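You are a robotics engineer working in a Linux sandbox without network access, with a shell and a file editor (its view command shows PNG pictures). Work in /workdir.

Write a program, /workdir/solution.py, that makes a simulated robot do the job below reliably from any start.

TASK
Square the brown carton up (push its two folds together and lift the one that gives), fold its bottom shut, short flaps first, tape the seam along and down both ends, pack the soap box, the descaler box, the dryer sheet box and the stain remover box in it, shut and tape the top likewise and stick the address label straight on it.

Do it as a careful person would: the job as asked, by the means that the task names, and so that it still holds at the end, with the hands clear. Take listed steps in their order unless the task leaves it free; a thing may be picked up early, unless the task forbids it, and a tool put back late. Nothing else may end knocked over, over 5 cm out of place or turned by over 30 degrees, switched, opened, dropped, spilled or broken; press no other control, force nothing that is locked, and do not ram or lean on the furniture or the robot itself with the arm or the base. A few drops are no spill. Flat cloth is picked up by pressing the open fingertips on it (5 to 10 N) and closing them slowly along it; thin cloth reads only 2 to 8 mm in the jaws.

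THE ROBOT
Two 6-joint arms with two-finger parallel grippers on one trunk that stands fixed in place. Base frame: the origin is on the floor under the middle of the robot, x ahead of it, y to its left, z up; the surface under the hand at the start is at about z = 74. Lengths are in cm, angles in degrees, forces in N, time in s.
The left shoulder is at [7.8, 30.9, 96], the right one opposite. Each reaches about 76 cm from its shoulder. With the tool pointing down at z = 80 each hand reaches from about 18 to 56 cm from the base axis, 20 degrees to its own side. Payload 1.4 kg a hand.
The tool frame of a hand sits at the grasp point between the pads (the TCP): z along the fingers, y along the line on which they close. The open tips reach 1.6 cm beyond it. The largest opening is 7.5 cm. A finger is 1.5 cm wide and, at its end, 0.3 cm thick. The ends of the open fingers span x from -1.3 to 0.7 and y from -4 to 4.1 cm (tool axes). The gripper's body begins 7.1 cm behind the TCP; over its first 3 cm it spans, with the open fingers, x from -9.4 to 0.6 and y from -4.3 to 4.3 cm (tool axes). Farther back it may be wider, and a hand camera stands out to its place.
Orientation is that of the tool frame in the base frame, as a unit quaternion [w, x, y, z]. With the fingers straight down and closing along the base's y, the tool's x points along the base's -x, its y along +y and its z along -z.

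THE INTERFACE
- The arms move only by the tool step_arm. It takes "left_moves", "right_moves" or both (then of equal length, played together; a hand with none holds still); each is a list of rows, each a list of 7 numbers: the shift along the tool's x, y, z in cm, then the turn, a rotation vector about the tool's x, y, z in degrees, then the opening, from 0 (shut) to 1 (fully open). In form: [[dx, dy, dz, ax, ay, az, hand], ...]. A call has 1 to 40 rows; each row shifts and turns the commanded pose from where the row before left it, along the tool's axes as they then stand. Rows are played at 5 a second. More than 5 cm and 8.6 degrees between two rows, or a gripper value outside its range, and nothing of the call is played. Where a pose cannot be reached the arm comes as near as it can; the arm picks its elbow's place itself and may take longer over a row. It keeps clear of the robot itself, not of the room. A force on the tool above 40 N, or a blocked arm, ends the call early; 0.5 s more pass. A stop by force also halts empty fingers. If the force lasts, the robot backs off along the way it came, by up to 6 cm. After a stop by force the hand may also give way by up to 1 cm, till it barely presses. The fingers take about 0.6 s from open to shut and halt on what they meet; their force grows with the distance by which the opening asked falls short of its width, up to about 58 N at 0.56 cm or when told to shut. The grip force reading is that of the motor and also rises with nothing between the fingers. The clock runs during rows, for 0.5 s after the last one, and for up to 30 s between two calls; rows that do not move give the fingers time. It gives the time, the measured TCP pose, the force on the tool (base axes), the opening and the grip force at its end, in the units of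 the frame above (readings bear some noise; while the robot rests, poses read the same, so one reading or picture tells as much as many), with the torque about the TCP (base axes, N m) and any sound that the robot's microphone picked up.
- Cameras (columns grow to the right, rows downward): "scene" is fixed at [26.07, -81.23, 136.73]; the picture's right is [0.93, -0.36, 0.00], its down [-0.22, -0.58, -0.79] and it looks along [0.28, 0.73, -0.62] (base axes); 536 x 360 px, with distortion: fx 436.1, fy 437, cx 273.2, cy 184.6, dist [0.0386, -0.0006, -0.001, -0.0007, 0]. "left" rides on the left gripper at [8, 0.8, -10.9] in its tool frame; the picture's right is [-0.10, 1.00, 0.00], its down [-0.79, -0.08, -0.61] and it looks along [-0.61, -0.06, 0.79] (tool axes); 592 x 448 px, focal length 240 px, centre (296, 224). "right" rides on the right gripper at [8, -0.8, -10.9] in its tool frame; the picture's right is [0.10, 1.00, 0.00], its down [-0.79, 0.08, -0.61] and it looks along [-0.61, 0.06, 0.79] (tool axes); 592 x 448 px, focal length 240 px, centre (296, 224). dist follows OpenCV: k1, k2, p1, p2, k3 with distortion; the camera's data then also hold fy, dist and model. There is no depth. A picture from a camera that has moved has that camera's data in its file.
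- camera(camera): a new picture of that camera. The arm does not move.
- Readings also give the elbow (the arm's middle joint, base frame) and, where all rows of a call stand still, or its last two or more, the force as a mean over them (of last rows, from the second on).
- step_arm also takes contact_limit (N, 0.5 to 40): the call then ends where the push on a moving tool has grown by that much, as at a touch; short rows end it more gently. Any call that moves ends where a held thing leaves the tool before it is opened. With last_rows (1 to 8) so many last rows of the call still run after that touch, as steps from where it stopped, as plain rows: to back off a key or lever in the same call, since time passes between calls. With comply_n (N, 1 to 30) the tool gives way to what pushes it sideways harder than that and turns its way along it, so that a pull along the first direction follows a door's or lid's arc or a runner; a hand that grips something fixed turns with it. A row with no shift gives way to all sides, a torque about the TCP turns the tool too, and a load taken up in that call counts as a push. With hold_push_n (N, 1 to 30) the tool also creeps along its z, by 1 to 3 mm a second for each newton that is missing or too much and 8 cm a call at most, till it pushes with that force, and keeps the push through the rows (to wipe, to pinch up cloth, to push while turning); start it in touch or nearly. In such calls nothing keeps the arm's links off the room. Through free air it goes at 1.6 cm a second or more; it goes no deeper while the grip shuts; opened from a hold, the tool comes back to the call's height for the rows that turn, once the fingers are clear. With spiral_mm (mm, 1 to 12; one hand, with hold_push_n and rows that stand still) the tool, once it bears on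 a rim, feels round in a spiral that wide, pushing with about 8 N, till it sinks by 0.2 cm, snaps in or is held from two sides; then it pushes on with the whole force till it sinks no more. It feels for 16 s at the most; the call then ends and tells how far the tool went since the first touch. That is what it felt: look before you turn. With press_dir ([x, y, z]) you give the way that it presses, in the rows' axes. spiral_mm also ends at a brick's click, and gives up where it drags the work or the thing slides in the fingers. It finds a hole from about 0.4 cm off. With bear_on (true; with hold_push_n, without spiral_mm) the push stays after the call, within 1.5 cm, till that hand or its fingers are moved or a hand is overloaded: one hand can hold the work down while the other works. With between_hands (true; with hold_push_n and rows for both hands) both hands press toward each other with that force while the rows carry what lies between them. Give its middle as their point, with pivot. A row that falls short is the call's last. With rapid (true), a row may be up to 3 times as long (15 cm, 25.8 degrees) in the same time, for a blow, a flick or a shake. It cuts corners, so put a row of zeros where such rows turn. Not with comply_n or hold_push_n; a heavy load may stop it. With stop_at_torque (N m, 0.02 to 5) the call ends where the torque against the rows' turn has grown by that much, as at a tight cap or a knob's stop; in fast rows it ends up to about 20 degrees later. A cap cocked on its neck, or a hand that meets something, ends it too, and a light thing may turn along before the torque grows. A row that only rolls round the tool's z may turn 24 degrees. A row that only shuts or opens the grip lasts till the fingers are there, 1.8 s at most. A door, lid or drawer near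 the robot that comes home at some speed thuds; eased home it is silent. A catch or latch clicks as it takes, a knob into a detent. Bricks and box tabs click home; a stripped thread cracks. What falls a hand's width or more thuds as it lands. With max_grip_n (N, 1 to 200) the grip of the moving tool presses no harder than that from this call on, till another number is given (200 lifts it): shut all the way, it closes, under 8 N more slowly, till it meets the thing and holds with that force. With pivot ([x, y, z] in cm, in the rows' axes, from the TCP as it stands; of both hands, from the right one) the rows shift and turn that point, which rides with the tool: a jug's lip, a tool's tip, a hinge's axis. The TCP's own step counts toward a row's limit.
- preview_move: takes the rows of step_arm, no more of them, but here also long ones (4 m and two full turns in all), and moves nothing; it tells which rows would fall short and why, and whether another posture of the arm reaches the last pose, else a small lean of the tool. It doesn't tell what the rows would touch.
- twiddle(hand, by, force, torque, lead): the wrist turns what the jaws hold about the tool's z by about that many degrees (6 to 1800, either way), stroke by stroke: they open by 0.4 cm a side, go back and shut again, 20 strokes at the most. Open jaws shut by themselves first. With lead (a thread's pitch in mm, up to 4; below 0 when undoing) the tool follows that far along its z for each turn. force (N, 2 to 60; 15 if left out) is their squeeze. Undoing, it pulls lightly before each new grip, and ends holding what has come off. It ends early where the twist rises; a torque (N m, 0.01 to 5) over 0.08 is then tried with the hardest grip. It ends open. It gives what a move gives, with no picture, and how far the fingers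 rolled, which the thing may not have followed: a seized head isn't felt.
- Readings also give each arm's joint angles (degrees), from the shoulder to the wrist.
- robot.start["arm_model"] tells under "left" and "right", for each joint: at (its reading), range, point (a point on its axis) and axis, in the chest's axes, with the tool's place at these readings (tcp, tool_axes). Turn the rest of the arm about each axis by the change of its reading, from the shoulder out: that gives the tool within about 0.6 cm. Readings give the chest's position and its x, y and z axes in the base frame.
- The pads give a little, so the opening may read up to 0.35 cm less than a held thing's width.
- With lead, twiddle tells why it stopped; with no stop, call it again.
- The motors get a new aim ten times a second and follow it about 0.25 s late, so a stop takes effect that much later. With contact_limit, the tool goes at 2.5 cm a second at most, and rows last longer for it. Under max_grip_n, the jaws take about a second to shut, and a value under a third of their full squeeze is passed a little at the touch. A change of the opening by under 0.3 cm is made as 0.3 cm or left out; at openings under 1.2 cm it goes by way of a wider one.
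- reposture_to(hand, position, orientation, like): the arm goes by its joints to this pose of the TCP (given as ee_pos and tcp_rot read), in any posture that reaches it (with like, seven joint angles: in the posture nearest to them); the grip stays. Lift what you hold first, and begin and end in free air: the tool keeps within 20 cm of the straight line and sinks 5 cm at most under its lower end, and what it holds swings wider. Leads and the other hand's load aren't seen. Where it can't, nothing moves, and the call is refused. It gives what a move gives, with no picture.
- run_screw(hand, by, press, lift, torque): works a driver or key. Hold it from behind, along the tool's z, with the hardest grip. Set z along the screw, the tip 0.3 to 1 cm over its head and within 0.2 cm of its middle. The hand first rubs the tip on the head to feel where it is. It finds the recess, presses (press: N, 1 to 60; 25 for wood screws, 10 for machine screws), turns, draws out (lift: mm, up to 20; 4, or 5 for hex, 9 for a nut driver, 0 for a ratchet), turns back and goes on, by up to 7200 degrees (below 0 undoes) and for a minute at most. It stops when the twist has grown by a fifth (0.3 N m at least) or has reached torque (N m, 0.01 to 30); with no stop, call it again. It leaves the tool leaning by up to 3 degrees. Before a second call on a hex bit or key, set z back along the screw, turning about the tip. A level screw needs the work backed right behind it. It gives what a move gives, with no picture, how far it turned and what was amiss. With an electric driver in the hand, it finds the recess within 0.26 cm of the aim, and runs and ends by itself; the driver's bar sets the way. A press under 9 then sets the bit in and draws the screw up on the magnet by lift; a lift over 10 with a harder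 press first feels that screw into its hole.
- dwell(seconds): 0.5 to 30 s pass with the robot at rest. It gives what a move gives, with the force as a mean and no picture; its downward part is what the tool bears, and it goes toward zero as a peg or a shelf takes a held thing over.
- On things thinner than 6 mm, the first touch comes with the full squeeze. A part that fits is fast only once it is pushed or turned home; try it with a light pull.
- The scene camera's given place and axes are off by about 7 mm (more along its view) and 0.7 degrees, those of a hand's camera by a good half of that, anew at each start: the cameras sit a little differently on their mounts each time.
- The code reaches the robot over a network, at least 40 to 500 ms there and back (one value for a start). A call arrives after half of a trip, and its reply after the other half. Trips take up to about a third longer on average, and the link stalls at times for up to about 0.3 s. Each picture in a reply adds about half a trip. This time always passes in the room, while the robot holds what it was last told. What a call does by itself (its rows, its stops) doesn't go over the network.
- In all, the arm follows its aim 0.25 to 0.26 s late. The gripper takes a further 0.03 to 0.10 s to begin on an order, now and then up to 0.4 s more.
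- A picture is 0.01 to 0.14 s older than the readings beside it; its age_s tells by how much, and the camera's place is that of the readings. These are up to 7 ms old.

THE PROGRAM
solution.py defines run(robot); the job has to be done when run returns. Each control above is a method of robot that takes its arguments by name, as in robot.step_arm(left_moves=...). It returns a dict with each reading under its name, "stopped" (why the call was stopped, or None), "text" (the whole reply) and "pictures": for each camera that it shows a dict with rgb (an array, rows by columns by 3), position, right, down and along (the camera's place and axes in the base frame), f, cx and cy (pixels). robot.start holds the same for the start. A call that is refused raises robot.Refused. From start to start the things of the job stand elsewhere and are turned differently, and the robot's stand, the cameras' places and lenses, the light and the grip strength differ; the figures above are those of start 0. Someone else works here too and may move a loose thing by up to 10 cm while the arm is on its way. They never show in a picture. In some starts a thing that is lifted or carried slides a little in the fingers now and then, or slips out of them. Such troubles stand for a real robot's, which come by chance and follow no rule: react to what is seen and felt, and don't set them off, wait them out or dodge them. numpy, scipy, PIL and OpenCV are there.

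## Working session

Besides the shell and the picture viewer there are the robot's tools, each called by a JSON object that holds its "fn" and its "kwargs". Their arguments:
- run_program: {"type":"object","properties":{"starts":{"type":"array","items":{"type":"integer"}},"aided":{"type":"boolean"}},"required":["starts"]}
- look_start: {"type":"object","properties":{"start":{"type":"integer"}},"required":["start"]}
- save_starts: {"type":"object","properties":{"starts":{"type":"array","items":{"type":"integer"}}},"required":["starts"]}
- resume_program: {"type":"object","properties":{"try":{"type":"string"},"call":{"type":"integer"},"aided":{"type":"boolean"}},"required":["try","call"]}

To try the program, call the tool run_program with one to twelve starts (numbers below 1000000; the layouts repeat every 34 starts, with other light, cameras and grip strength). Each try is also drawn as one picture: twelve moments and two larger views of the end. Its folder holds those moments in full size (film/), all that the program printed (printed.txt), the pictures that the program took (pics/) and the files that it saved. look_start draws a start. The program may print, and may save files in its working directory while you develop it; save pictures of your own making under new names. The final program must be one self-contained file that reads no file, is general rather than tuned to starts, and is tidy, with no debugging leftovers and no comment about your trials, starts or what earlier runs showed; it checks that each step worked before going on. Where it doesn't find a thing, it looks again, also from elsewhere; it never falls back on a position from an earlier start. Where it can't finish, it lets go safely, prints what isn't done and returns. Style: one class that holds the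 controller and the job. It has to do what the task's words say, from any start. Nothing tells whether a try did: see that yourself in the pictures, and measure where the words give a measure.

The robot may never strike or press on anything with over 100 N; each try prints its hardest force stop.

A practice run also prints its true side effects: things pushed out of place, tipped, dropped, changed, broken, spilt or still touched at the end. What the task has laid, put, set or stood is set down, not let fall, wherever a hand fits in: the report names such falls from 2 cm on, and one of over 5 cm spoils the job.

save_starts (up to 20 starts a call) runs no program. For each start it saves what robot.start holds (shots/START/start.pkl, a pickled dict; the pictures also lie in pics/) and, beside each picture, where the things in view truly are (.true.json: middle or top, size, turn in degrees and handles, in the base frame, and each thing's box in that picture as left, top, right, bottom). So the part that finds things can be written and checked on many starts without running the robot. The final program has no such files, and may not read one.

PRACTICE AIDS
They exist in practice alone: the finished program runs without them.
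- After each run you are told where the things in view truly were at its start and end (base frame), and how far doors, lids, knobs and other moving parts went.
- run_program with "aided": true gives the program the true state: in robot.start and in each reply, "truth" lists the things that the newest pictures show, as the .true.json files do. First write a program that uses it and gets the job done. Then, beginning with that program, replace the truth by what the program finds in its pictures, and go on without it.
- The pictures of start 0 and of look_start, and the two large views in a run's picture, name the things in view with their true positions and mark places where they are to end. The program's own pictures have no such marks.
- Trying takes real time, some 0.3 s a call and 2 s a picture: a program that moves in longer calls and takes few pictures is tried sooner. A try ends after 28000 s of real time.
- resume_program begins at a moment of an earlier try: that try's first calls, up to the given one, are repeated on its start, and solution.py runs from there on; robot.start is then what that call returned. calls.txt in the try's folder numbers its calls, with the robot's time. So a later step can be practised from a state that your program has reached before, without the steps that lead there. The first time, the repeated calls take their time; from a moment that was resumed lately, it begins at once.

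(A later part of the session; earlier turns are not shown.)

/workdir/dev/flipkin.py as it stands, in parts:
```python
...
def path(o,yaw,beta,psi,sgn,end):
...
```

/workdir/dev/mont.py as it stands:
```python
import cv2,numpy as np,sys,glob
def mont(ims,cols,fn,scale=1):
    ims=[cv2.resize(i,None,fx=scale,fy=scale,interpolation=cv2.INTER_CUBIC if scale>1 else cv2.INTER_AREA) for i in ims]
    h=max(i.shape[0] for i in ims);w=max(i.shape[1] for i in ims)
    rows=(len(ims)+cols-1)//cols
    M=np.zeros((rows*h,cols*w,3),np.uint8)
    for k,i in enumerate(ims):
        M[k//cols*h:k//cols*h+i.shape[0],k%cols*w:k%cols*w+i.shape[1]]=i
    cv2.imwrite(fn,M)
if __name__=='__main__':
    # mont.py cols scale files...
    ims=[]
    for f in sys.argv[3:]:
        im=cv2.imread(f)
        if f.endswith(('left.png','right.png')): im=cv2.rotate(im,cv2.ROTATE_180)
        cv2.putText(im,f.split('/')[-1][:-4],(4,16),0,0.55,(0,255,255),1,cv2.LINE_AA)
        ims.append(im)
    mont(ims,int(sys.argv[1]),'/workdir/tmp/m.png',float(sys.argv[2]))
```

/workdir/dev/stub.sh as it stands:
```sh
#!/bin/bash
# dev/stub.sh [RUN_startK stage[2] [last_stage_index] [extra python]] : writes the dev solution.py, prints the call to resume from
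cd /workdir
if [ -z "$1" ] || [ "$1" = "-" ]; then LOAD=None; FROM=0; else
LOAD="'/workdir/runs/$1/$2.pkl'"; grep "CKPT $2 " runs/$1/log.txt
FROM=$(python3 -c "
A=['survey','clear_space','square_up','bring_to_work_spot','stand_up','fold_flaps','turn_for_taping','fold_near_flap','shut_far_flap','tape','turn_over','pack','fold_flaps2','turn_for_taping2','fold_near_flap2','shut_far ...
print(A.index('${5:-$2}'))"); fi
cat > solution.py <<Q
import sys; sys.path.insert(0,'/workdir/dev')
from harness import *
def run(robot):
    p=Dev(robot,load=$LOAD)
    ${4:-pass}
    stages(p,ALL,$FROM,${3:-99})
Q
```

```bash
cd /workdir; ls runs | tail -12; ls runs/089_start1001; ls runs/089_start1001/pics | wc -l; cat runs/089_start1001/printed.txt; tail -n 130 runs/089_start1001/calls.txt | cut -c1-150 | head -140
```

```text
086_start21
086_start25
086_start27
086_start3
086_start34
086_start6
089_start1000
089_start1001
089_start1004
089_start1005
089_start1008
089_start1009
calls.txt
film
film.png
pics
printed.txt
solution.py
232
Stopped because the tape does not cover the seam and both ends. Not done: tape its bottom, pack the boxes, fold its top shut, tape its top, stick the label on, put the tape gun back.
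337 615.5 s step_arm
338 616.7 s step_arm
339 622.4 s step_arm
340 623.5 s step_arm
341 624.5 s step_arm
342 625.8 s step_arm
343 629.2 s step_arm
344 634.5 s step_arm
345 637.4 s step_arm
346 639.0 s step_arm
347 640.3 s step_arm
348 642.0 s step_arm
349 643.8 s step_arm
350 646.3 s step_arm
351 646.5 s camera
352 646.7 s camera
353 649.7 s step_arm
354 651.0 s step_arm
355 651.1 s camera
356 651.3 s camera
357 651.6 s camera
358 652.9 s step_arm
359 654.0 s step_arm
360 654.1 s camera
361 654.4 s camera
362 654.6 s camera
363 658.7 s step_arm
364 658.9 s camera
365 659.1 s camera
366 660.7 s step_arm
367 662.4 s step_arm
368 663.4 s step_arm
369 665.0 s step_arm
370 666.5 s step_arm
371 667.6 s step_arm
372 672.8 s step_arm
373 674.5 s step_arm
374 675.3 s step_arm
375 676.6 s step_arm
376 678.0 s step_arm
377 679.7 s step_arm
378 681.4 s step_arm
379 683.6 s step_arm
380 683.8 s camera
381 684.0 s camera
382 685.7 s step_arm
383 685.9 s camera
384 686.1 s camera
385 689.4 s step_arm
386 691.2 s step_arm
387 696.5 s step_arm
388 697.7 s step_arm
389 699.2 s step_arm
390 703.6 s step_arm
391 705.9 s step_arm
392 707.2 s step_arm
393 708.9 s step_arm
394 713.7 s step_arm
395 717.0 s step_arm
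396 722.9 s step_arm
397 725.8 s step_arm
398 727.5 s step_arm
399 728.7 s step_arm
400 730.4 s step_arm
401 732.2 s step_arm
402 734.7 s step_arm
403 734.9 s camera
404 735.1 s camera
405 738.1 s step_arm
406 739.4 s step_arm
407 739.6 s camera
408 739.8 s camera
409 740.1 s camera
410 741.4 s step_arm
411 742.5 s step_arm
412 742.6 s camera
413 742.9 s camera
414 743.1 s camera
415 747.0 s step_arm
416 747.2 s camera
417 747.4 s camera
418 749.0 s step_arm
419 750.7 s step_arm
420 752.3 s step_arm
421 753.8 s step_arm
422 754.9 s step_arm
423 760.1 s step_arm
424 761.8 s step_arm
425 762.7 s step_arm
426 763.9 s step_arm
427 765.4 s step_arm
428 767.0 s step_arm
429 768.7 s step_arm
430 771.0 s step_arm
431 771.1 s camera
432 771.4 s camera
433 773.1 s step_arm
434 773.2 s camera
435 773.5 s camera
436 776.7 s step_arm
437 778.6 s step_arm
438 783.7 s step_arm
439 785.1 s step_arm
440 786.2 s step_arm
441 787.7 s step_arm
442 792.1 s step_arm
443 794.4 s step_arm
444 795.4 s step_arm
445 797.1 s step_arm
446 801.8 s step_arm
447 805.0 s step_arm
448 809.8 s step_arm
449 812.7 s step_arm
450 814.3 s step_arm
451 815.6 s step_arm
452 817.3 s step_arm
453 819.2 s step_arm
454 822.4 s step_arm
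455 822.5 s camera
456 822.8 s camera
457 825.8 s step_arm
458 827.1 s step_arm
459 827.2 s camera
460 827.5 s camera
461 827.7 s camera
462 829.0 s step_arm
463 830.1 s step_arm
464 830.3 s camera
465 830.5 s camera
466 830.8 s camera
```

View /workdir/runs/089_start1001/film.png

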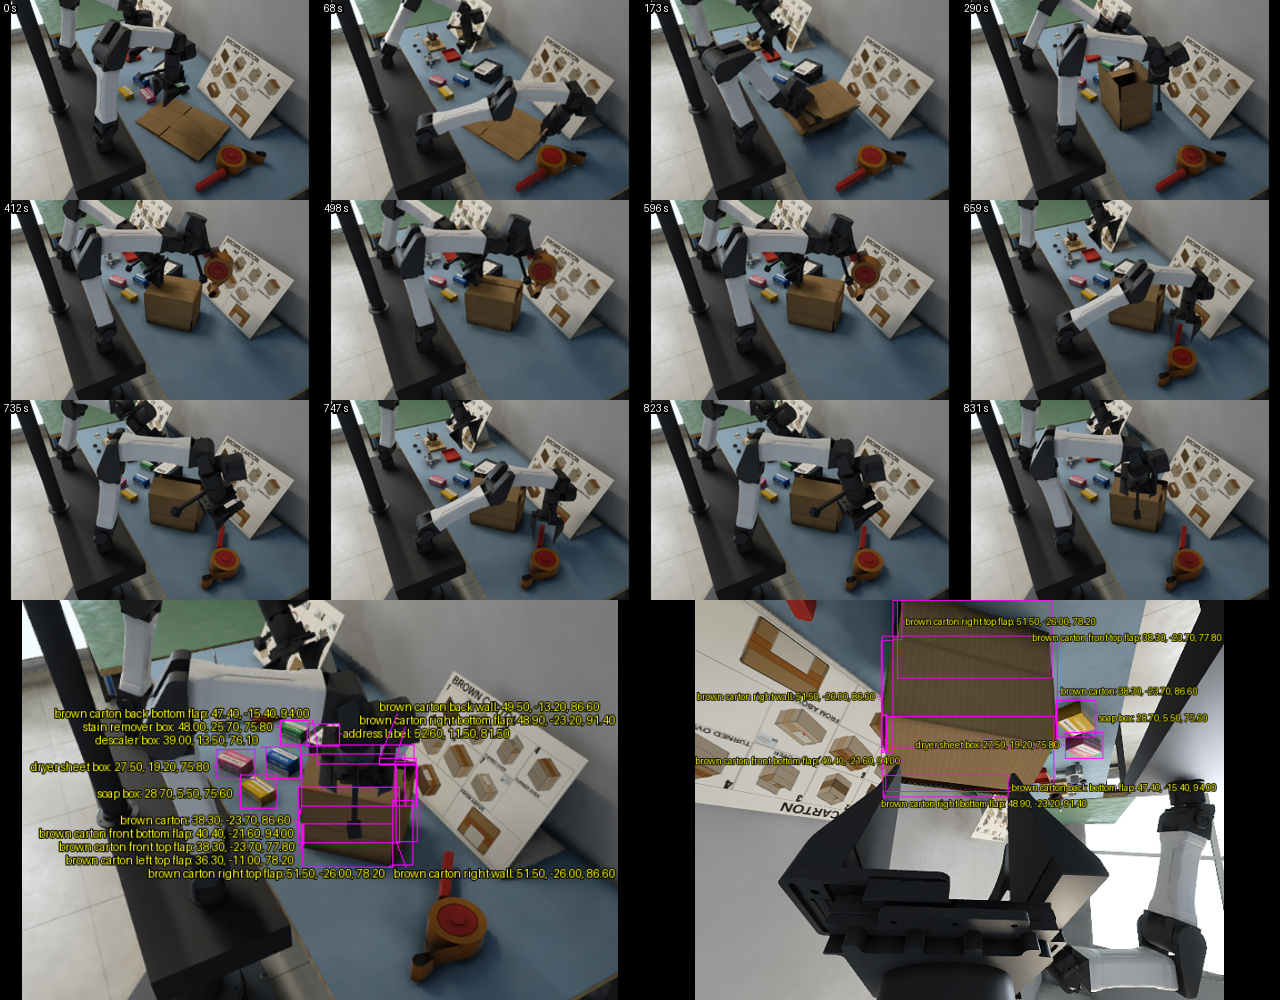

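```bash
cd /workdir; sed -n 560,790p src/e_job.py; cat dev/pic.py; ls runs/089_start1001/pics | grep png | tr '\n' ' '
```

```text
    def over_table(self, rise, borne=1):
        """Aim that holds the gun flat, so high over where it is noted to lie."""
        return self.gun_aim(*self.on_gun(ROLLER + rise * Z), borne=borne)

    def grasp_gun(self, grip):
        """Look at the gun from close by and take its handle. False if it lies elsewhere or was missed."""
        expected, (p, axes) = self.gun, self.on_gun(*grip)
        above = self.choose(RIGHT, [(0.3 * (10 - back) + 0.2 * abs(aside), p - back * axes[:, 2] + aside * axes[:, 0])
                                  for back in (10, 8, 6) for aside in (0, 3, -3)], lambda p: [(p, axes, 1)], GUN_PARTS)
        self.travel(RIGHT, above, axes, 1)
        self.see_gun()
        if not self.gun_moved:
            self.gun_home = self.gun
        if norm(wrap(self.gun - expected) / GUN_STEP) > 0.7:
            return False
        p, axes = self.on_gun(*grip)
        self.reach(RIGHT, (p - 5 * axes[:, 2], axes), (p, None))
        self.grip(RIGHT, 0, max_grip_n=200)
        self.gun_moved, self.held_gun = True, grip[1].T
        self.roller = self.held_gun @ (ROLLER - grip[0]) + TIP
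        if 1.7 < self.gap(RIGHT) < 2.7:
            self.load[RIGHT] = np.column_stack([(GUN_BALLS[:, :3] - ROLLER) @ self.held_gun.T + self.roller, GUN_BALLS[:, 3]])
            return True
        self.release_gun()
        return False

    def release_gun(self):
        self.load[RIGHT] = EMPTY
        self.set_gun(*self.gun)
        self.grip(RIGHT, 1)
        self.move(right=(self.tip(RIGHT) + 7 * Z, None))

    def lay_gun_down(self):
        self.move(right=[self.over_table(0.5), self.over_table(0, 0)], point=self.roller, step=1, wait=2)
        self.release_gun()

    def bring_gun(self, arrival):
        """Move the gun, close over the table and changing grips as needed, to where arrival is cheapest; it ends in the hand."""
        for attempt in range(12):
            way = self.plan_gun_way(arrival)
            grip, aims = way[0][0], []
            self.trace('gun way ' + ' '.join(f'{g}:{pose}' for (g, pose), (h, _) in zip(way, way[1:] + [(-1, 0)]) if g != h))
            if not self.grasp_gun(GUN_GRIPS[grip]):
                continue
            leg = list(takewhile(lambda held: held[0] == grip, way))
            for _, pose in leg:
                self.set_gun(*pose)
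                aims.append(self.over_table(0.3, 0.7) if grip else self.over_table(2.5))
            try:
                self.move(right=aims, point=self.roller, step=2.5, turn=5, wait=1)
            except Lost:
                self.find_gun()
                continue
            if len(leg) == len(way):
                return
            self.lay_gun_down()
        raise RuntimeError('the tape gun could not be taken')

    def take_gun(self):
        """Bring the gun beside the carton's right end and stand it up there, its roller in the left camera's sight."""
        start = self.at(-HALF_LONG - 6, 0, 3), working_gun(heading(self.axes[:, 0]), 25)

        def arrival(grip, pose):
            if grip or (norm(self.on_gun(GUN_BALLS[:, :3], pose=pose)[0][:, :2] - self.spot) - GUN_BALLS[:, 3]).min() < 16:
                return np.inf
            way = 0.3 * abs(wrap(pose[2] - heading(start[1][:, 2]))) + 0.5 * norm((self.on_gun(GUN_GRIPS[0][0], pose=pose)[0] - start[0])[:2])
            return way + 30 * (1 - self.table_round(pose, 15))

        for attempt in range(4):
            self.bring_gun(arrival)
            for name in GUN_PARTS:
                del self.obstacles[name]
            try:
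                self.move(right=self.over_table(5), point=self.roller, step=2)
                return self.travel(RIGHT, *self.gun_aim(*start), point=self.roller, speed=0.7)
            except Lost:
                self.find_gun()
        raise RuntimeError('the tape gun could not be held')

    def put_gun_down(self):
        self.travel(RIGHT, *self.over_table(5), point=self.roller, speed=0.7)
        self.lay_gun_down()

    def roll(self, *way):
        """Lead the roller through (u, w, lean, push along u, push down), making good what the tape holds back."""
        for u, w, lean, along, onto in way:
            goal, push, ahead = self.at(u, 0, LID + w), self.axes[:, 0] * along - Z * onto, self.axes[:, 0]
            free = np.eye(3) - np.outer(push, push) / max(push @ push, 1e-9)
            self.drag = free @ self.drag
            for attempt in range(3):
                aim = self.gun_aim(goal + self.drag, working_gun(heading(ahead), lean), push)
                self.move(right=aim, point=self.roller, step=0.8, wait=1)
                error = goal - self.tip(RIGHT, self.roller)
                self.trace(f'roller error {error @ self.axes}')
                if onto and error[2] > 2 and u < 9:
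                    raise RuntimeError('the roller slipped off the carton')
                error = free @ error - ahead * min(0, ahead @ error) * (onto and u < 0)  # never back towards the edge
                self.drag = np.clip(self.drag + 0.7 * error, -3, 3)
                if norm(error @ self.axes * vec(1, 1.4, 1)) < 0.7:
                    break

    def hold_long_flaps(self):
        """See to it that the left hand holds both long flaps shut."""
        for attempt in range(4):
            if norm(self.tip(LEFT) - self.at(HOLD, 0, 0.9)) < 3:
                if self.see_seam():
                    return
                self.move(left=[(self.tip(LEFT) + Z, self.axes @ down(180, 42)), (self.at(8, 0, 9), None, 1)], step=2)
                self.see_carton([LEFT], flaps=[TENT[2:], SHUT[2:]])
            self.travel(LEFT, self.at(8, 0, 10), self.axes @ down(180, 42), 1)
            self.press_long_flaps(0)
        raise RuntimeError('the long flaps did not shut')

    def tape(self):
        """Tape the upper seam, if need be again and pressing harder, until one strip covers it and both ends."""
        for attempt in range(5):
            self.whole = False
            try:
                self.tape_seam(min(attempt, 2))
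            except RuntimeError as trouble:
                self.trace(f'TROUBLE {trouble}')
                self.free_hands(RIGHT, LEFT)
                with suppress(RuntimeError):
                    self.find_gun()
            if self.see_tape() and (self.whole or attempt > 2):
                return
            if self.strayed(self.taping_spot, TAPE_YAW, 3.5):
                with suppress(RuntimeError):
                    self.shift(self.taping_spot, TAPE_YAW, self.centre[2] - TABLE - 1)
        raise RuntimeError('the tape does not cover the seam and both ends')

    def tape_seam(self, harder):
        """Roll tape up the right end, along the seam and down the left end, and note whether it stayed whole."""
        beside = self.choose(LEFT, [(0.15 * abs(yaw - 132) + 0.1 * abs(tilt - 60), self.axes @ down(yaw, tilt, -60))
                                  for yaw in (132, 140, 148, 156) for tilt in (60, 66)],
                           lambda axes: [(self.at(7, -5.6, w), axes, 0) for w in (4, 0.8)], ('carton', 'arm'))
        wall, side, top = HALF_LONG + 1.45, 6.5 + harder, 10 + harder / 2
        self.take_gun()
        self.hold_long_flaps()
        self.drag, self.heard = ZERO, ''
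        for look in range(3):
            self.roll((-wall - 3, 3, 25, 0, 0))
            offset = self.see_roller()
            self.roller = self.roller + offset * self.axes[:, 1] @ self.pose(RIGHT)[1]
            if abs(offset) < 0.8:
                break
        self.roll((-wall - 4, -3, 8, 0, 0))
        for force in (side, side + 2):
            self.roll((-wall - 1, -4.7, 4, 0, 0), (-wall, -4.7, 4, force, 0), (-wall, -3, 7, force, 0))
            if 'rip' in self.heard:
                break
        else:
            raise RuntimeError('the tape did not stick')
        self.trace(f'wall {(self.tip(RIGHT, self.roller) - self.at(-wall, 0, 0)) @ self.axes[:, 0]:.1f}')
        self.roll((-wall, -1.5, 15, force, 0), (-wall, -1, 18, 1, 0), (-wall, 2.2, 25, 0, 0), (-9.6, 2.2, 25, 0, 0),
                  (-9.6, 1.3, 25, 0, top - 1), (-7.5, 1.3, 25, 0, top), (-5, 1.3, 25, 0, top), (-5, 1.3, 25, 0, 6))
        self.move(left=[(self.at(HOLD, 0, 1.2), self.axes @ down(180, 42)), (self.at(9.5, 0, 2.4), None), (self.at(17, -2, 3.5), None, 0)], step=2)
        self.travel(LEFT, self.at(7, -5.6, 4), beside)
        self.move(left=[(self.at(7, -5.6, 1.5), None), pushing(LEFT, self.at(7, -5.6, 0.8), beside, -11 * Z, max_lag=11)], step=1, wait=1)
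        self.roll((-5, 1.3, 25, 0, top), (-1, 1.3, 36, 0, top), (3, 1.3, 44, 0, top), (7, 1.3, 48, 0, top), (9.7, 1.3, 48, 0, top - 1), (9.9, 1.3, 48, 0, 2),
                  (wall + 0.7, 1, 50, 0, 0), (wall + 0.7, -1.2, 53, 0, 0), *[(wall, w, 53, -side, 0) for w in (-1.2, -2.5, -3.8)])
        self.whole = 'snap' not in self.heard
        self.roll((wall, -5, 53, -side, 0))
        self.drag = ZERO
        self.roll((wall, -5, 53, -1, 0), (wall + 2, -5, 50, 0, 0), (wall + 10, -4, 42, 0, 0), (wall + 7, 2, 40, 0, 0), (wall - 2, 5, 35, 0, 0))
        self.move(left=[(self.at(7, -5.6, 0.8), beside), (self.at(7, -5.6, 2.6), None)], step=1, wait=1)
        self.move(left=(self.at(12, -10, 6), None))
        self.trace(f'tape [whole {self.whole}')
        self.put_gun_down()

    # ------------------------------------------------------------------ turning over

    def carry(self, way, overhang=0):
        """Take the carton between the fingertips, by its short walls, and lead it through the states
        (middle between the tips, yaw, turn of the hands about that line, squeeze, push down)."""
        sides, tools, fix = {LEFT: 1, RIGHT: -1}, {}, {LEFT: ZERO, RIGHT: ZERO}

        def place(hand, middle, yaw, out=0):
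            under = max(0, -sides[hand] * overhang)  # under a wall that leans over, the tip sits higher and comes from farther out
            rise = 0.06 * under + max(0, 1.5 * (out - 1.5))
            return middle + rot(Z, yaw) @ X * sides[hand] * (HALF_LONG + 0.7 + out + sin(under) * (rise + out)) + Z * rise

        def hold(hand, tool, middle, yaw, turn, squeeze=0, weight=0, out=0):
            p, axes = place(hand, middle, yaw, out), rot(Z, yaw) @ rot(X, turn) @ tool
            if squeeze:
                p, axes = pushing(hand, p, axes, -rot(Z, yaw) @ X * sides[hand] * squeeze - Z * weight / 2, max_lag=12)
            return p + fix[hand] * bool(squeeze), axes, 0

        def go(*states, step=1):
            """False if a tip is held up or has slipped off its wall."""
            self.move(**{hand: [hold(hand, tools[hand], *state) for state in states] for hand in sides}, step=step, turn=4, wait=1)
            middle, yaw = states[-1][:2]
            errors = {hand: (place(hand, middle, yaw) - self.tip(hand)) @ rot(Z, yaw) for hand in sides}
            for hand, error in errors.items():
                fix[hand] = np.clip(fix[hand] + 0.5 * rot(Z, yaw) @ (error * vec(0, 1, 1)), -2, 2)
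            self.trace(f'carry {errors[LEFT]} {errors[RIGHT]}')
            return errors[LEFT][0] - errors[RIGHT][0] < 3.2 and min(error[2] for error in errors.values()) > -2.5

        first, last = (*way[0][:3], 0, 0), (*way[-1][:3], 0, 0)
        for hand, side in sides.items():
            options = [(0.05 * abs(lean - 42) + 0.03 * abs(ahead) + 0.02 * abs(roll),
                        rot(Y, side * (lean - 0.7 * side * overhang)) @ rot(X, -ahead) @ down(-90, 0, roll))
                       for lean in (42, 34, 50, 58) for ahead in (0, 15, -15, 30, 45, 60) for roll in (0, -25, 25, -50, 50)]
            tests = [(*first, 4), (*last, 4)] + way[::-1]
            tools[hand] = self.choose(hand, options, lambda tool: (hold(hand, tool, *state) for state in tests),
                                      ignore=('carton', 'arm'), room=min(2.5, way[0][0][2] - TABLE - 0.3))
        for hand in sides:
            self.travel(hand, *hold(hand, tools[hand], *first, 4))
        go((*first, 1.5), first, (*first[:3], 2))
        for before, state in zip([first] + way, way):
            if not go(state, step=max(1, (state[0] - before[0])[2] / 3)):
                last = ((self.tip(LEFT) + self.tip(RIGHT)) / 2, *state[1:3], 0, 0)
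                break
        go(last, (*last, 1.5), (*last, 4))

    def shift(self, place, yaw, height):
        """Set the carton down at another place and heading, holding it at this height."""
        start, end, start_yaw = vec(*self.centre[:2], TABLE + height), vec(*place, TABLE + height), heading(self.axes[:, 0])
        way = [(start + (end - start) * t + Z * lift, start_yaw + (yaw - start_yaw) * t, 0, 6)
               for t, lift in ((0, 0), (0.05, 0.7), (0.5, 0.7), (1, 0.7), (1, 0))]
        self.carry(way)
        self.set_carton(vec(*place, self.centre[2]), rot(Z, yaw - start_yaw) @ self.axes)
        self.see_carton()

    def turn_over(self):
        """Lift the carton by the rim of its open end, so that it swings round and hangs with that end up."""
        self.shift(self.spot, FOLD_YAW, 11.5)
        rim = 3.9
        for attempt in range(3):
            yaw, start = heading(self.axes[:, 0]), self.centre + self.axes[:, 2] * (rim if self.upper == OPEN else -rim)
            lowest = CARD + HALF_HIGH + rim
"""dev/pic.py cols scale RUN:call[,call...] ... : montage of the program's pictures by the log's call numbers (or lo-hi ranges, with /camera)"""
import sys,pickle,cv2; sys.path.insert(0,'/workdir/dev')
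from mont import mont
ims=[]
for a in sys.argv[3:]:
    run,sel=a.split(':'); sel,_,cam=sel.partition('/'); R=[[int(x) for x in s.split('-')] for s in sel.split(',')]
    f=open(f'/workdir/runs/{run}/shots.pkl','rb')
    while True:
        try: d=pickle.load(f)
        except EOFError: break
        if any(r[0]<=d['n']<=r[-1] for r in R) and d['camera'][0] in (cam or 'lrs'):
            im=d['pic']['rgb'][...,::-1].copy()
            if d['camera']!='scene': im=cv2.rotate(im,cv2.ROTATE_180)
            cv2.putText(im,f"{run[4:]} {d['n']} {d['camera']}",(4,16),0,0.55,(0,255,255),1,cv2.LINE_AA); ims.append(im)
mont(ims[:12],int(sys.argv[1]),'/workdir/tmp/m.png',float(sys.argv[2]))
000_left.png 000_right.png 000_scene.png 003_left.png 004_right.png 005_scene.png 008_left.png 009_right.png 010_scene.png 014_left.png 015_scene.png 029_left.png 030_scene.png 047_left.png 048_right.png 049_scene.png 055_left.png 056_right.png 057_scene.png 060_left.png 061_right.png 062_scene.png 066_left.png 067_right.png 068_scene.png 084_scene.png 085_left.png 086_right.png 100_scene.png 101_left.png 102_right.png 118_scene.png 119_left.png 120_right.png 131_scene.png 132_left.png 133_right.png 143_scene.png 144_left.png 174_left.png 175_right.png 176_scene.png 199_scene.png 200_right.png 228_right.png 229_scene.png 239_right.png 240_scene.png 247_left.png 248_scene.png 250_left.png 251_scene.png 271_right.png 272_scene.png 275_scene.png 276_left.png 277_right.png 280_scene.png 281_left.png 282_right.png 284_right.png 285_scene.png 304_left.png 305_scene.png 307_left.png 308_scene.png 329_right.png 330_scene.png 333_scene.png 334_left.png 335_right.png 338_scene.png 339_left.png 340_right.png 342_right.png 343_scene.png 361_left.png 362_scene.png 364_left.png 365_scene.png 386_right.png 387_scene.png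 390_scene.png 391_left.png 392_right.png 395_scene.png 396_left.png 397_right.png 399_right.png 400_scene.png 415_left.png 416_scene.png 418_left.png 419_scene.png 439_right.png 440_scene.png 443_scene.png 444_left.png 445_right.png 448_scene.png 449_left.png 450_right.png 452_right.png 453_scene.png 467_left.png 468_scene.png 470_left.png 471_scene.png 492_right.png 493_scene.png 496_scene.png 497_left.png 498_right.png 501_scene.png 502_left.png 503_right.png 
```

```bash
cd /workdir; cat > dev/upic.py <<'E'
"""dev/upic.py cols scale RUN name ... : montage of a plain run's pictures (name = 250_left)"""
import sys,cv2; sys.path.insert(0,'/workdir/dev')
from mont import mont
import glob
ims=[]
for n in sys.argv[4:]:
    f=sorted(glob.glob(f'/workdir/runs/{sys.argv[3]}/pics/{n}*.png'))[0]
    im=cv2.imread(f)
    if 'scene' not in f: im=cv2.rotate(im,cv2.ROTATE_180)
    cv2.putText(im,f.split('/')[-1][:-4],(4,16),0,0.55,(0,255,255),1,cv2.LINE_AA); ims.append(im)
mont(ims,int(sys.argv[1]),'/workdir/tmp/m.png',float(sys.argv[2]))
E
python dev/upic.py 3 0.9 089_start1001 228 239 250 251 271 276 284 307 308; ls runs/089_start1001/film
```

```text
00_0s.png
01_68s.png
02_173s.png
03_290s.png
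04_412s.png
05_498s.png
06_596s.png
07_659s.png
08_735s.png
09_747s.png
10_823s.png
11_831s.png
```

View /workdir/tmp/m.png

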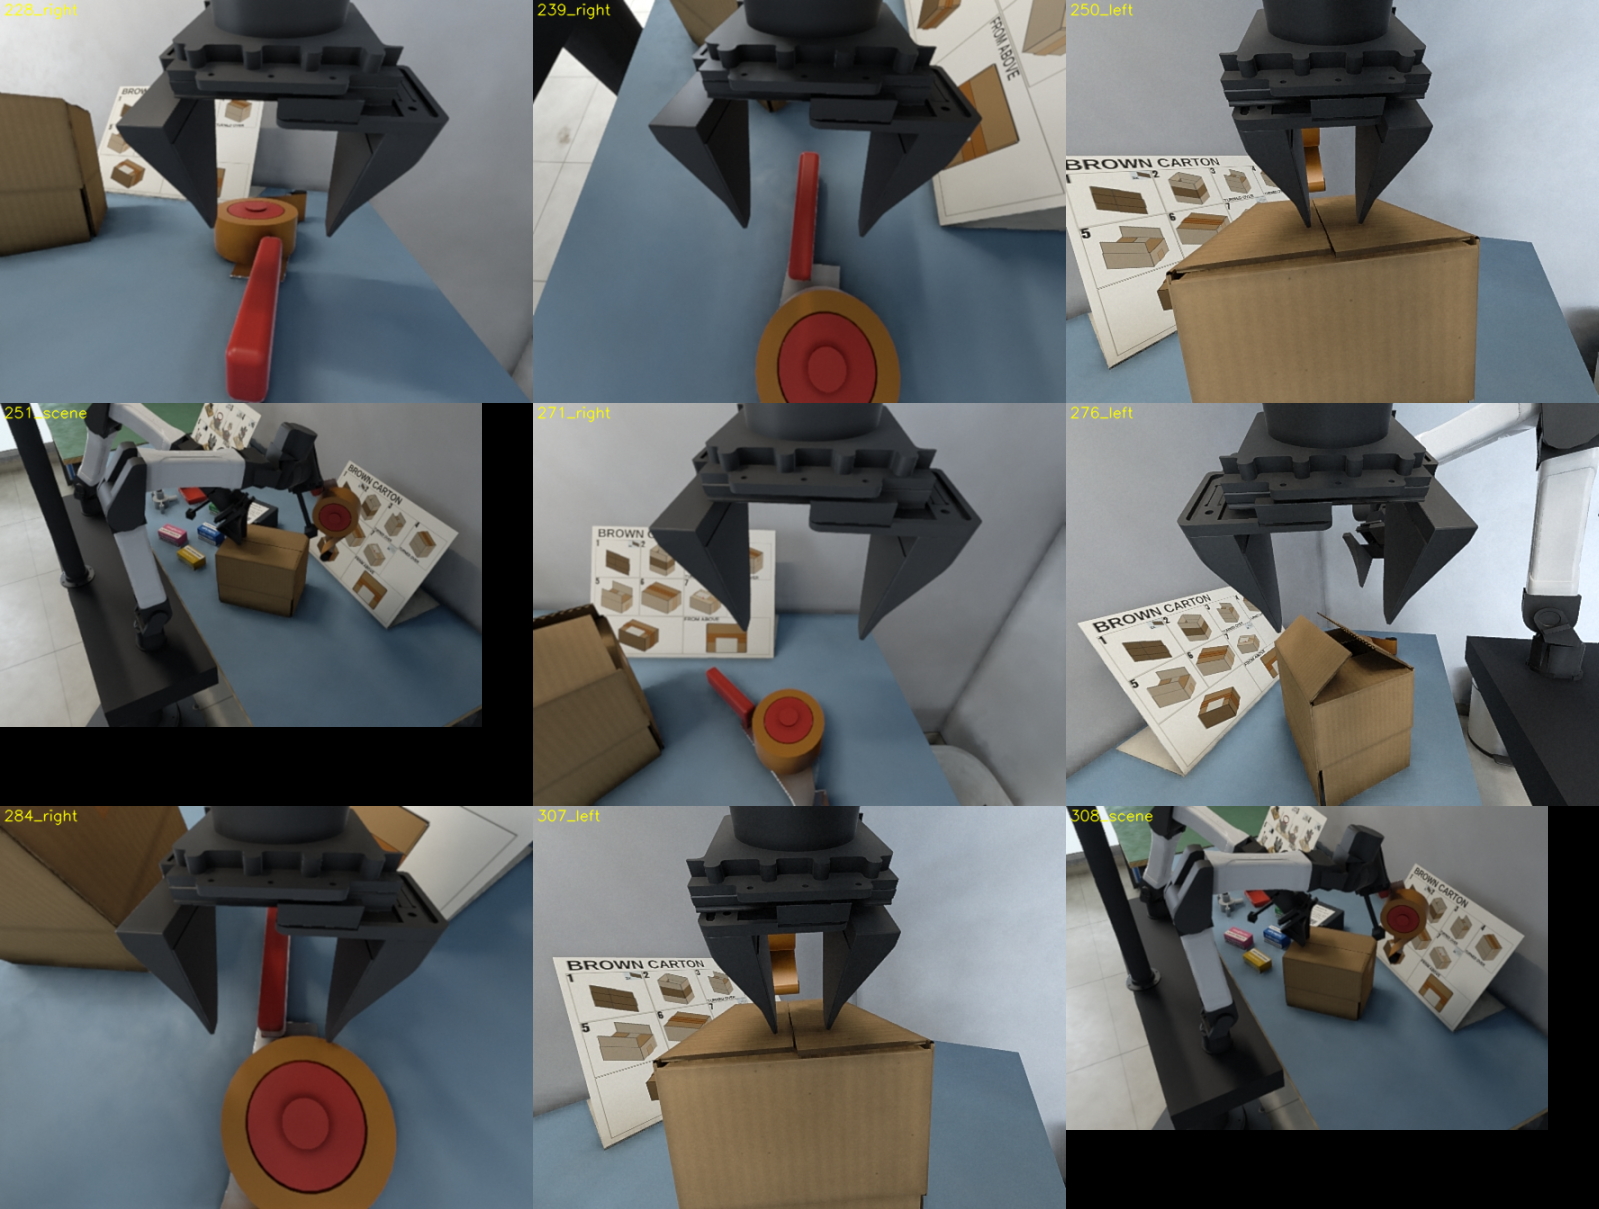

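```bash
cd /workdir; cp solution.py tmp/sol_089.py; cp -r src src_089; dev/stub.sh - x 10; cat solution.py; cat dev/harness.py | head -120
```

```text
import sys; sys.path.insert(0,'/workdir/dev')
from harness import *
def run(robot):
    p=Dev(robot,load=None)
    pass
    stages(p,ALL,0,10)
"""Development harness: logging, checkpoints, truth in place of vision, mock robot."""
import sys,os,pickle,glob,time,traceback,inspect
sys.path.insert(0,'/workdir/dev')
import job
from job import *
from scipy.optimize import least_squares
np.set_printoptions(precision=1,suppress=True,linewidth=220)
SKIP=('robot','reading','T','random')
import builtins
LOG=[None]
def print(*a):
    if LOG[0]: builtins.print(*a,file=LOG[0],flush=True)
    else: builtins.print(*a)
def carton_truth(T,lastn=None):
    M={'':(0,-7.6,0),'back wall':(0,7.6,0),'left wall':(10.65,0,0),'right wall':(-10.65,0,0)}
    for e,k in(('bottom',-1),('top',1)):
        M.update({f'front {e} flap':(0,-7.5,5.05*k),f'back {e} flap':(0,7.5,5.05*k),f'left {e} flap':(10.6,0,4.7*k),f'right {e} flap':(-10.6,0,4.7*k)})
    ns=[t['n'] for n,t in T.items() if n.startswith('brown carton') and 'inside' not in n]
    ok=[k for k in ns if ns.count(k)>=4]
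    if not ok: return None
    nn=max(ok); a,b=[],[]
    for k,m in M.items():
        t=T.get(('brown carton '+k).strip())
        if t and t['n']>=nn: a.append(m); b.append(t['pivot'] if 'flap' in k else t['centre'])
    a,b=np.array(a),np.array(b); sh0=0
    for k,f in(('left wall',1),('right wall',1),('back wall',-1)):
        t=T.get('brown carton '+k)
        if t and t['n']>=nn: sh0=np.radians(t['now']-90)*f
    def model(sh): q=a.copy(); q[:,0]+=a[:,1]*np.sin(sh); q[:,1]*=np.cos(sh); return q
    q=model(sh0); R0=Rotation.align_vectors(b-b.mean(0),q-q.mean(0))[0]
    res=lambda x:np.r_[(x[3:6]+Rotation.from_rotvec(x[:3]).apply(model(x[6]))-b).ravel(),(x[6]-sh0)*(30 if sh0 else .05)]
    x=least_squares(res,np.r_[R0.as_rotvec(),b.mean(0),sh0]).x; R=Rotation.from_rotvec(x[:3]).as_matrix()
    fl={''.join(w[0] if w!='bottom' else 'B' for w in n.split()[2:-1]):t['now'] for n,t in sorted(T.items()) if t['n']>=nn and n.endswith('flap')}
    return x[3:6],R,-np.degrees(x[6]),fl,nn
def flat_truth(T):
    """centre and heading of u (to the left) of the flat carton"""
    M={'':(0,7.5),'back wall':(0,-7.5),'left wall':(0,10.5),'right wall':(0,-10.5)}
    for e,k in(('bottom',-1),('top',1)):
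        M.update({f'front {e} flap':(8.9*k,7.5),f'back {e} flap':(8.9*k,-7.5),f'left {e} flap':(8.5*k,10.5),f'right {e} flap':(8.5*k,-10.5)})
    a,b=[],[]
    for k,m in M.items():
        t=T.get(('brown carton '+k).strip())
        if t: a.append(complex(*m)); b.append(complex(*t['centre'][:2]))
    a,b=np.array(a),np.array(b); r=((b-b.mean())*np.conj(a-a.mean())).sum(); r/=abs(r); c=b.mean()-r*a.mean()
    return vec(c.real,c.imag,TABLE+0.5),np.degrees(np.angle(r))+90
def thing_truth(T,name):
    if name=='carton': c,y=flat_truth(T); return vec(*c[:2],y)
    t=T.get({'gun':'red tape gun','label':'address label'}.get(name,name))
    if t is None: return np.full(3,np.nan)
    return vec(*(t['handles'][0]+rot(Z,t['yaw'])@ROLL if name=='gun' else t['centre'])[:2],t['yaw']+90*(name=='label'))
def belief(p,name):
    if name=='carton': return vec(*p.centre[:2],heading(p.axes[:,0]))
    if name=='gun': return p.gun.copy()
    if name=='label': c,y=p.label; return vec(*c[:2],y)
    c,R,_=p.obstacles[name]; return vec(*c[:2],heading(R[:,0]))
def thing_error(p,T,name):
    e=belief(p,name)-thing_truth(T,name); e[2]=wrap(e[2],180); return e
def survey_report(p,T):
    return ' '.join(f'{n[:4]}{thing_error(p,T,n)}' for n in('carton','gun','label',*BOXES))+f" edge {p.table_edge:.0f} back {p.obstacles['back'][0][0]-20:.0f} left {p.obstacles['left'][0][1]-20:.0f}"
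class Proxy:
    def __init__(s,robot,n=0):
        s.r=robot; s.n=n; s.start=robot.start; s.T={}; s.Refused=robot.Refused; s.note(robot.start); s.mock=type(robot).__name__=='Mock'; s.t0=time.time()
    def note(s,r):
        for t in r.get('truth',[]): s.T[t['name']]=dict(t,n=s.n)
    def carton(s):
        c=carton_truth(s.T)
        if c is None or c[4]!=s.n: return ''
        p,R,sk,fl,_=c
        return f' C{p} y{heading(R[:,0]):.0f} uz{np.degrees(np.arcsin(R[2,0])):.0f} w{heading((np.cross(R[:,0],Z)@R[:,2],R[2,2])):.0f} sk{sk:.0f} '+' '.join(f'{k}{v:.0f}' for k,v in fl.items() if abs(v)>2.5 and not 88.5<v<91.5)
    def where(s):
        return '/'.join(f'{f.function}:{f.lineno}' for f in inspect.stack(0)[2:] if f.filename.endswith('job.py') and f.function not in('play','move','run','<lambda>','work','follow'))[:60]
    def camera(s,camera):
        r=s.r.camera(camera=camera); s.n+=1; s.note(r)
        if not s.mock:
            with open('shots.pkl','ab') as o: pickle.dump(dict(n=s.n,camera=camera,where=s.where(),T=s.T,state=s.p.state(),reading={k:v for k,v in s.p.reading.items() if k not in('pictures','truth')},pic=r['pictures'][camera]),o)
        return r
    def reposture_to(s,**kw):
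        r=s.r.reposture_to(**kw); s.n+=1; s.note(r); print(f"#{s.n} reposture {kw['hand']} moved {norm(vec(*r[kw['hand']+'_ee_pos'])-kw['position']):.1f} dt {r['t']-s.p.reading['t']:.1f}",r['stopped'] or '')
        return r
    def step_arm(s,**kw):
        p=s.p; warn=''; aim=dict(p.command)
        for h in OTHER:
            P,R,g=aim[h]
            for row in kw.get(h+'_moves',[]): P,R,g=P+R@row[:3],R@spin(row[3:6]),row[6]
            aim[h]=(P,R,g)
        old_aim=p.command; p.command=aim
        try: return s.step2(kw)
        finally: p.command=old_aim
    def step2(s,kw):
        p=s.p; warn=''
        for h in OTHER:
            if h+'_moves' in kw:
                m=inverse(h,*p.command[h][:2])
                if m[1]<3: warn+=f' !!{h} margin {m[1]:.0f} {m[0]}'
                if s.mock:
                    c=p.clearance(h,m[0],p.command[h][2],ignore=list(p.obstacles)+['table'])
                    if c<0:
                        a,ra=p.balls(h,m[0],p.command[h][2]); b,rb=p.balls(OTHER[h],p.joints(OTHER[h]),p.command[OTHER[h]][2])
                        D=norm(a[:,None]-b[None])-ra[:,None]-rb; i,j=np.unravel_index(D.argmin(),D.shape)
                        warn+=f' !!{h} arms {D.min():.1f} ball {i}/{len(a)} {a[i]} vs {j}/{len(b)} trunk {min((box_distance(a,t)-ra).min() for t in TRUNK):.1f}'
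        r=s.r.step_arm(**kw); s.n+=1; s.note(r); old=p.reading; p.reading=r
        o=f'#{s.n} {s.where()}'
        for h in OTHER:
            if h+'_moves' in kw: o+=f' {h[0].upper()}{p.tip(h)} e{norm(p.read_pose(h)[0]-p.command[h][0]):.1f} F{norm(p.force(h)):.0f} g{p.gap(h):.2f}'
        extra={k:v for k,v in r.items() if not k.startswith(('left_','right_','chest')) and k not in('t','text','truth','pictures','arm_model','stops so far') and 'joints allow' not in k and v}
        for l in r['text'].split('\n'):
            if 'leant' in l: warn+=' !!'+l
        if 'label' in o and not s.mock:
            t=s.T['address label']; warn+=f" LAB{'?' if t['n']<s.n else ''}{vec(*t['centre'])} y{t['yaw']:.0f} t{t['tilt']} z{t['foot_top_z']} {t['size']}"
        if not s.mock:
            print(o+s.carton()+warn,str(extra)[:200] if extra else '')
            with open('log.pkl','ab') as f: pickle.dump((s.n,dict(p.command),p.errors.mean,{k:v for k,v in r.items() if k!='pictures'}),f)
        elif warn:
            key=s.where().split(':')[0]
            if key!=getattr(s,'lastkey',''): print(o+warn)
            s.lastkey=key
        return r
PUSH=job.pushing
class Mock:
    mock=True
```

{"fn": "run_program", "kwargs": {"starts": [1001], "aided": true}}

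```text
start 1001: the program ran to its end; ended at 874 s after 506 calls; force stops 0; side effects: none; picture: runs/090_start1001/film.png
truly, at the start (base frame, cm): brown carton middle [40.0, -17.0, 74.2], turned -68.0 degrees; soap box middle [28.0, 8.0, 75.6], turned 99.0 degrees; brown carton inside top [35.9, -18.7, 81.8], turned -68.0 degrees; descaler box middle [39.0, 13.5, 76.1], turned 116.0 degrees; dryer sheet box middle [37.0, 0.8, 75.8], turned -86.0 degrees; stain remover box middle [54.5, -1.3, 75.8], turned 100.0 degrees; address label middle [52.6, 11.5, 81.5], turned -64.0 degrees; brown carton front bottom flap middle [31.8, -20.4, 74.2], turned to 0.0 degrees (shut 90.0, open 0.0); brown carton left bottom flap middle [31.0, -17.4, 74.8], turned to 0.0 degrees (shut 90.0, open 0.0); brown carton back bottom flap middle [37.5, -34.2, 75.1], turned to 0.0 degrees (shut 90.0, open 0.0); brown carton left wall middle [38.8, -14.2, 74.8], turned to 2.0 degrees (shut 90.0, open 0.0); brown carton right bottom flap middle [39.0, -36.9, 74.4], turned to -0.0 degrees (shut 90.0, open 0.0); brown carton back wall middle [45.7, -30.8, 75.1], turned to 178.0 degrees (shut 90.0, open 0.0); brown carton left top flap middle [46.7, -10.9, 74.8], turned to 0.0 degrees (shut 90.0, open 0.0); brown carton front top flap middle [48.2, -13.6, 74.2], turned to 0.0 degrees (shut 90.0, open 0.0); label feeder middle [54.9, 12.6, 77.7], turned -64.0 degrees
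truly, at the end (base frame, cm): brown carton middle [37.8, -25.0, 86.6], turned -49.0 degrees; soap box middle [28.0, 8.0, 75.6], turned 99.0 degrees; brown carton inside top [43.7, -20.0, 91.1], turned -49.0 degrees; descaler box middle [39.0, 13.5, 76.1], turned 116.0 degrees; dryer sheet box middle [28.8, 19.5, 75.8], turned -60.0 degrees; stain remover box middle [48.8, 26.1, 75.8], turned 120.0 degrees; address label middle [52.6, 11.5, 81.5], turned -64.0 degrees; brown carton front bottom flap middle [40.7, -22.5, 91.7], turned to 90.0 degrees (shut 90.0, open 0.0); brown carton left bottom flap middle [39.2, -14.7, 91.3], turned to 89.7 degrees (shut 90.0, open 0.0); brown carton right bottom flap middle [48.1, -25.2, 91.3], turned to 89.7 degrees (shut 90.0, open 0.0); brown carton left wall middle [36.7, -11.8, 86.6], turned to 90.5 degrees (shut 90.0, open 0.0); brown carton back bottom flap middle [46.5, -17.4, 91.7], turned to 89.6 degrees (shut 90.0, open 0.0); brown carton right wall middle [50.6, -28.0, 86.6], turned to 90.5 degrees (shut 90.0, open 0.0); brown carton back wall middle [49.4, -14.9, 86.6], turned to 89.5 degrees (shut 90.0, open 0.0); brown carton front top flap middle [37.8, -25.0, 77.8], turned to -0.4 degrees (shut 90.0, open 0.0); brown carton left top flap middle [36.7, -11.9, 78.2], turned to 1.0 degrees (shut 90.0, open 0.0)
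truly, parts that move: brown carton front bottom flap turns from 90 (shut) to 0 (open) degrees: 0 at the start, -0.5 to 90.3 on the way, 90 at the end; brown carton left bottom flap turns from 90 (shut) to 0 (open) degrees: 0 at the start, -1.5 to 125.7 on the way, 89.7 at the end; brown carton back bottom flap turns from 90 (shut) to 0 (open) degrees: 0 at the start, -1.8 to 90.3 on the way, 89.6 at the end; brown carton left wall turns from 90 (shut) to 0 (open) degrees: 2 at the start, 2 to 135 on the way, 90.5 at the end; brown carton right bottom flap turns from 90 (shut) to 0 (open) degrees: -0 at the start, -0.1 to 120 on the way, 89.7 at the end; brown carton back wall turns from 90 (shut) to 0 (open) degrees: 178 at the start, 45 to 178 on the way, 89.5 at the end; brown carton left top flap turns from 90 (shut) to 0 (open) degrees: 0 at the start, 0 to 1.7 on the way, 1 at the end; brown carton front top flap turns from 90 (shut) to 0 (open) degrees: 0 at the start, -7.4 to 3.3 on the way, -0.4 at the end
FAILED tape the tape does not cover the seam and both ends
```

```bash
cd /workdir; grep -n "CKPT\|TROUBLE\|roller seen\|wall \|tape \|sound" runs/090_start1001/log.txt | cut -c1-200 | tail -50
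```

```text
1:CKPT survey call 0
9:CKPT clear_space call 10
38:CKPT square_up call 36
61:CKPT bring_to_work_spot call 55
80:CKPT stand_up call 68
96:CKPT fold_flaps call 83
178:CKPT turn_for_taping call 144
184:CKPT fold_near_flap call 149
209:CKPT shut_far_flap call 162
221:CKPT tape call 172
248:       roller seen 0.5 on 0.90 beside -0.48
258:       wall 1.7
269:       TROUBLE the roller slipped off the carton
281:       tape [0.1 0. ] bare [0.9 1. ]
285:       tape [0.1 0. ] bare [0.9 1. ]
314:       roller seen 0.6 on 0.79 beside -0.50
324:       wall 1.8
335:       TROUBLE the roller slipped off the carton
347:       tape [0.1 0. ] bare [0.9 1. ]
350:       tape [0.1 0. ] bare [0.9 1. ]
371:       roller seen 0.7 on 0.90 beside -0.50
385:       wall 1.9
396:       TROUBLE the roller slipped off the carton
408:       tape [0.1 0. ] bare [0.9 1. ]
411:       tape [0.1 0. ] bare [0.9 1. ]
441:       roller seen 0.0 on 1.00 beside 0.53
455:       wall 1.9
483:       TROUBLE the roller slipped off the carton
495:       tape [0.1 0. ] bare [0.9 1. ]
498:       tape [0.1 0. ] bare [0.9 1. ]
587:       TROUBLE the tape gun is out of reach
594:       tape [0.1 0. ] bare [0.9 1. ]
598:       tape [0.1 0. ] bare [0.9 1. ]
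599:FAILED tape the tape does not cover the seam and both ends
```

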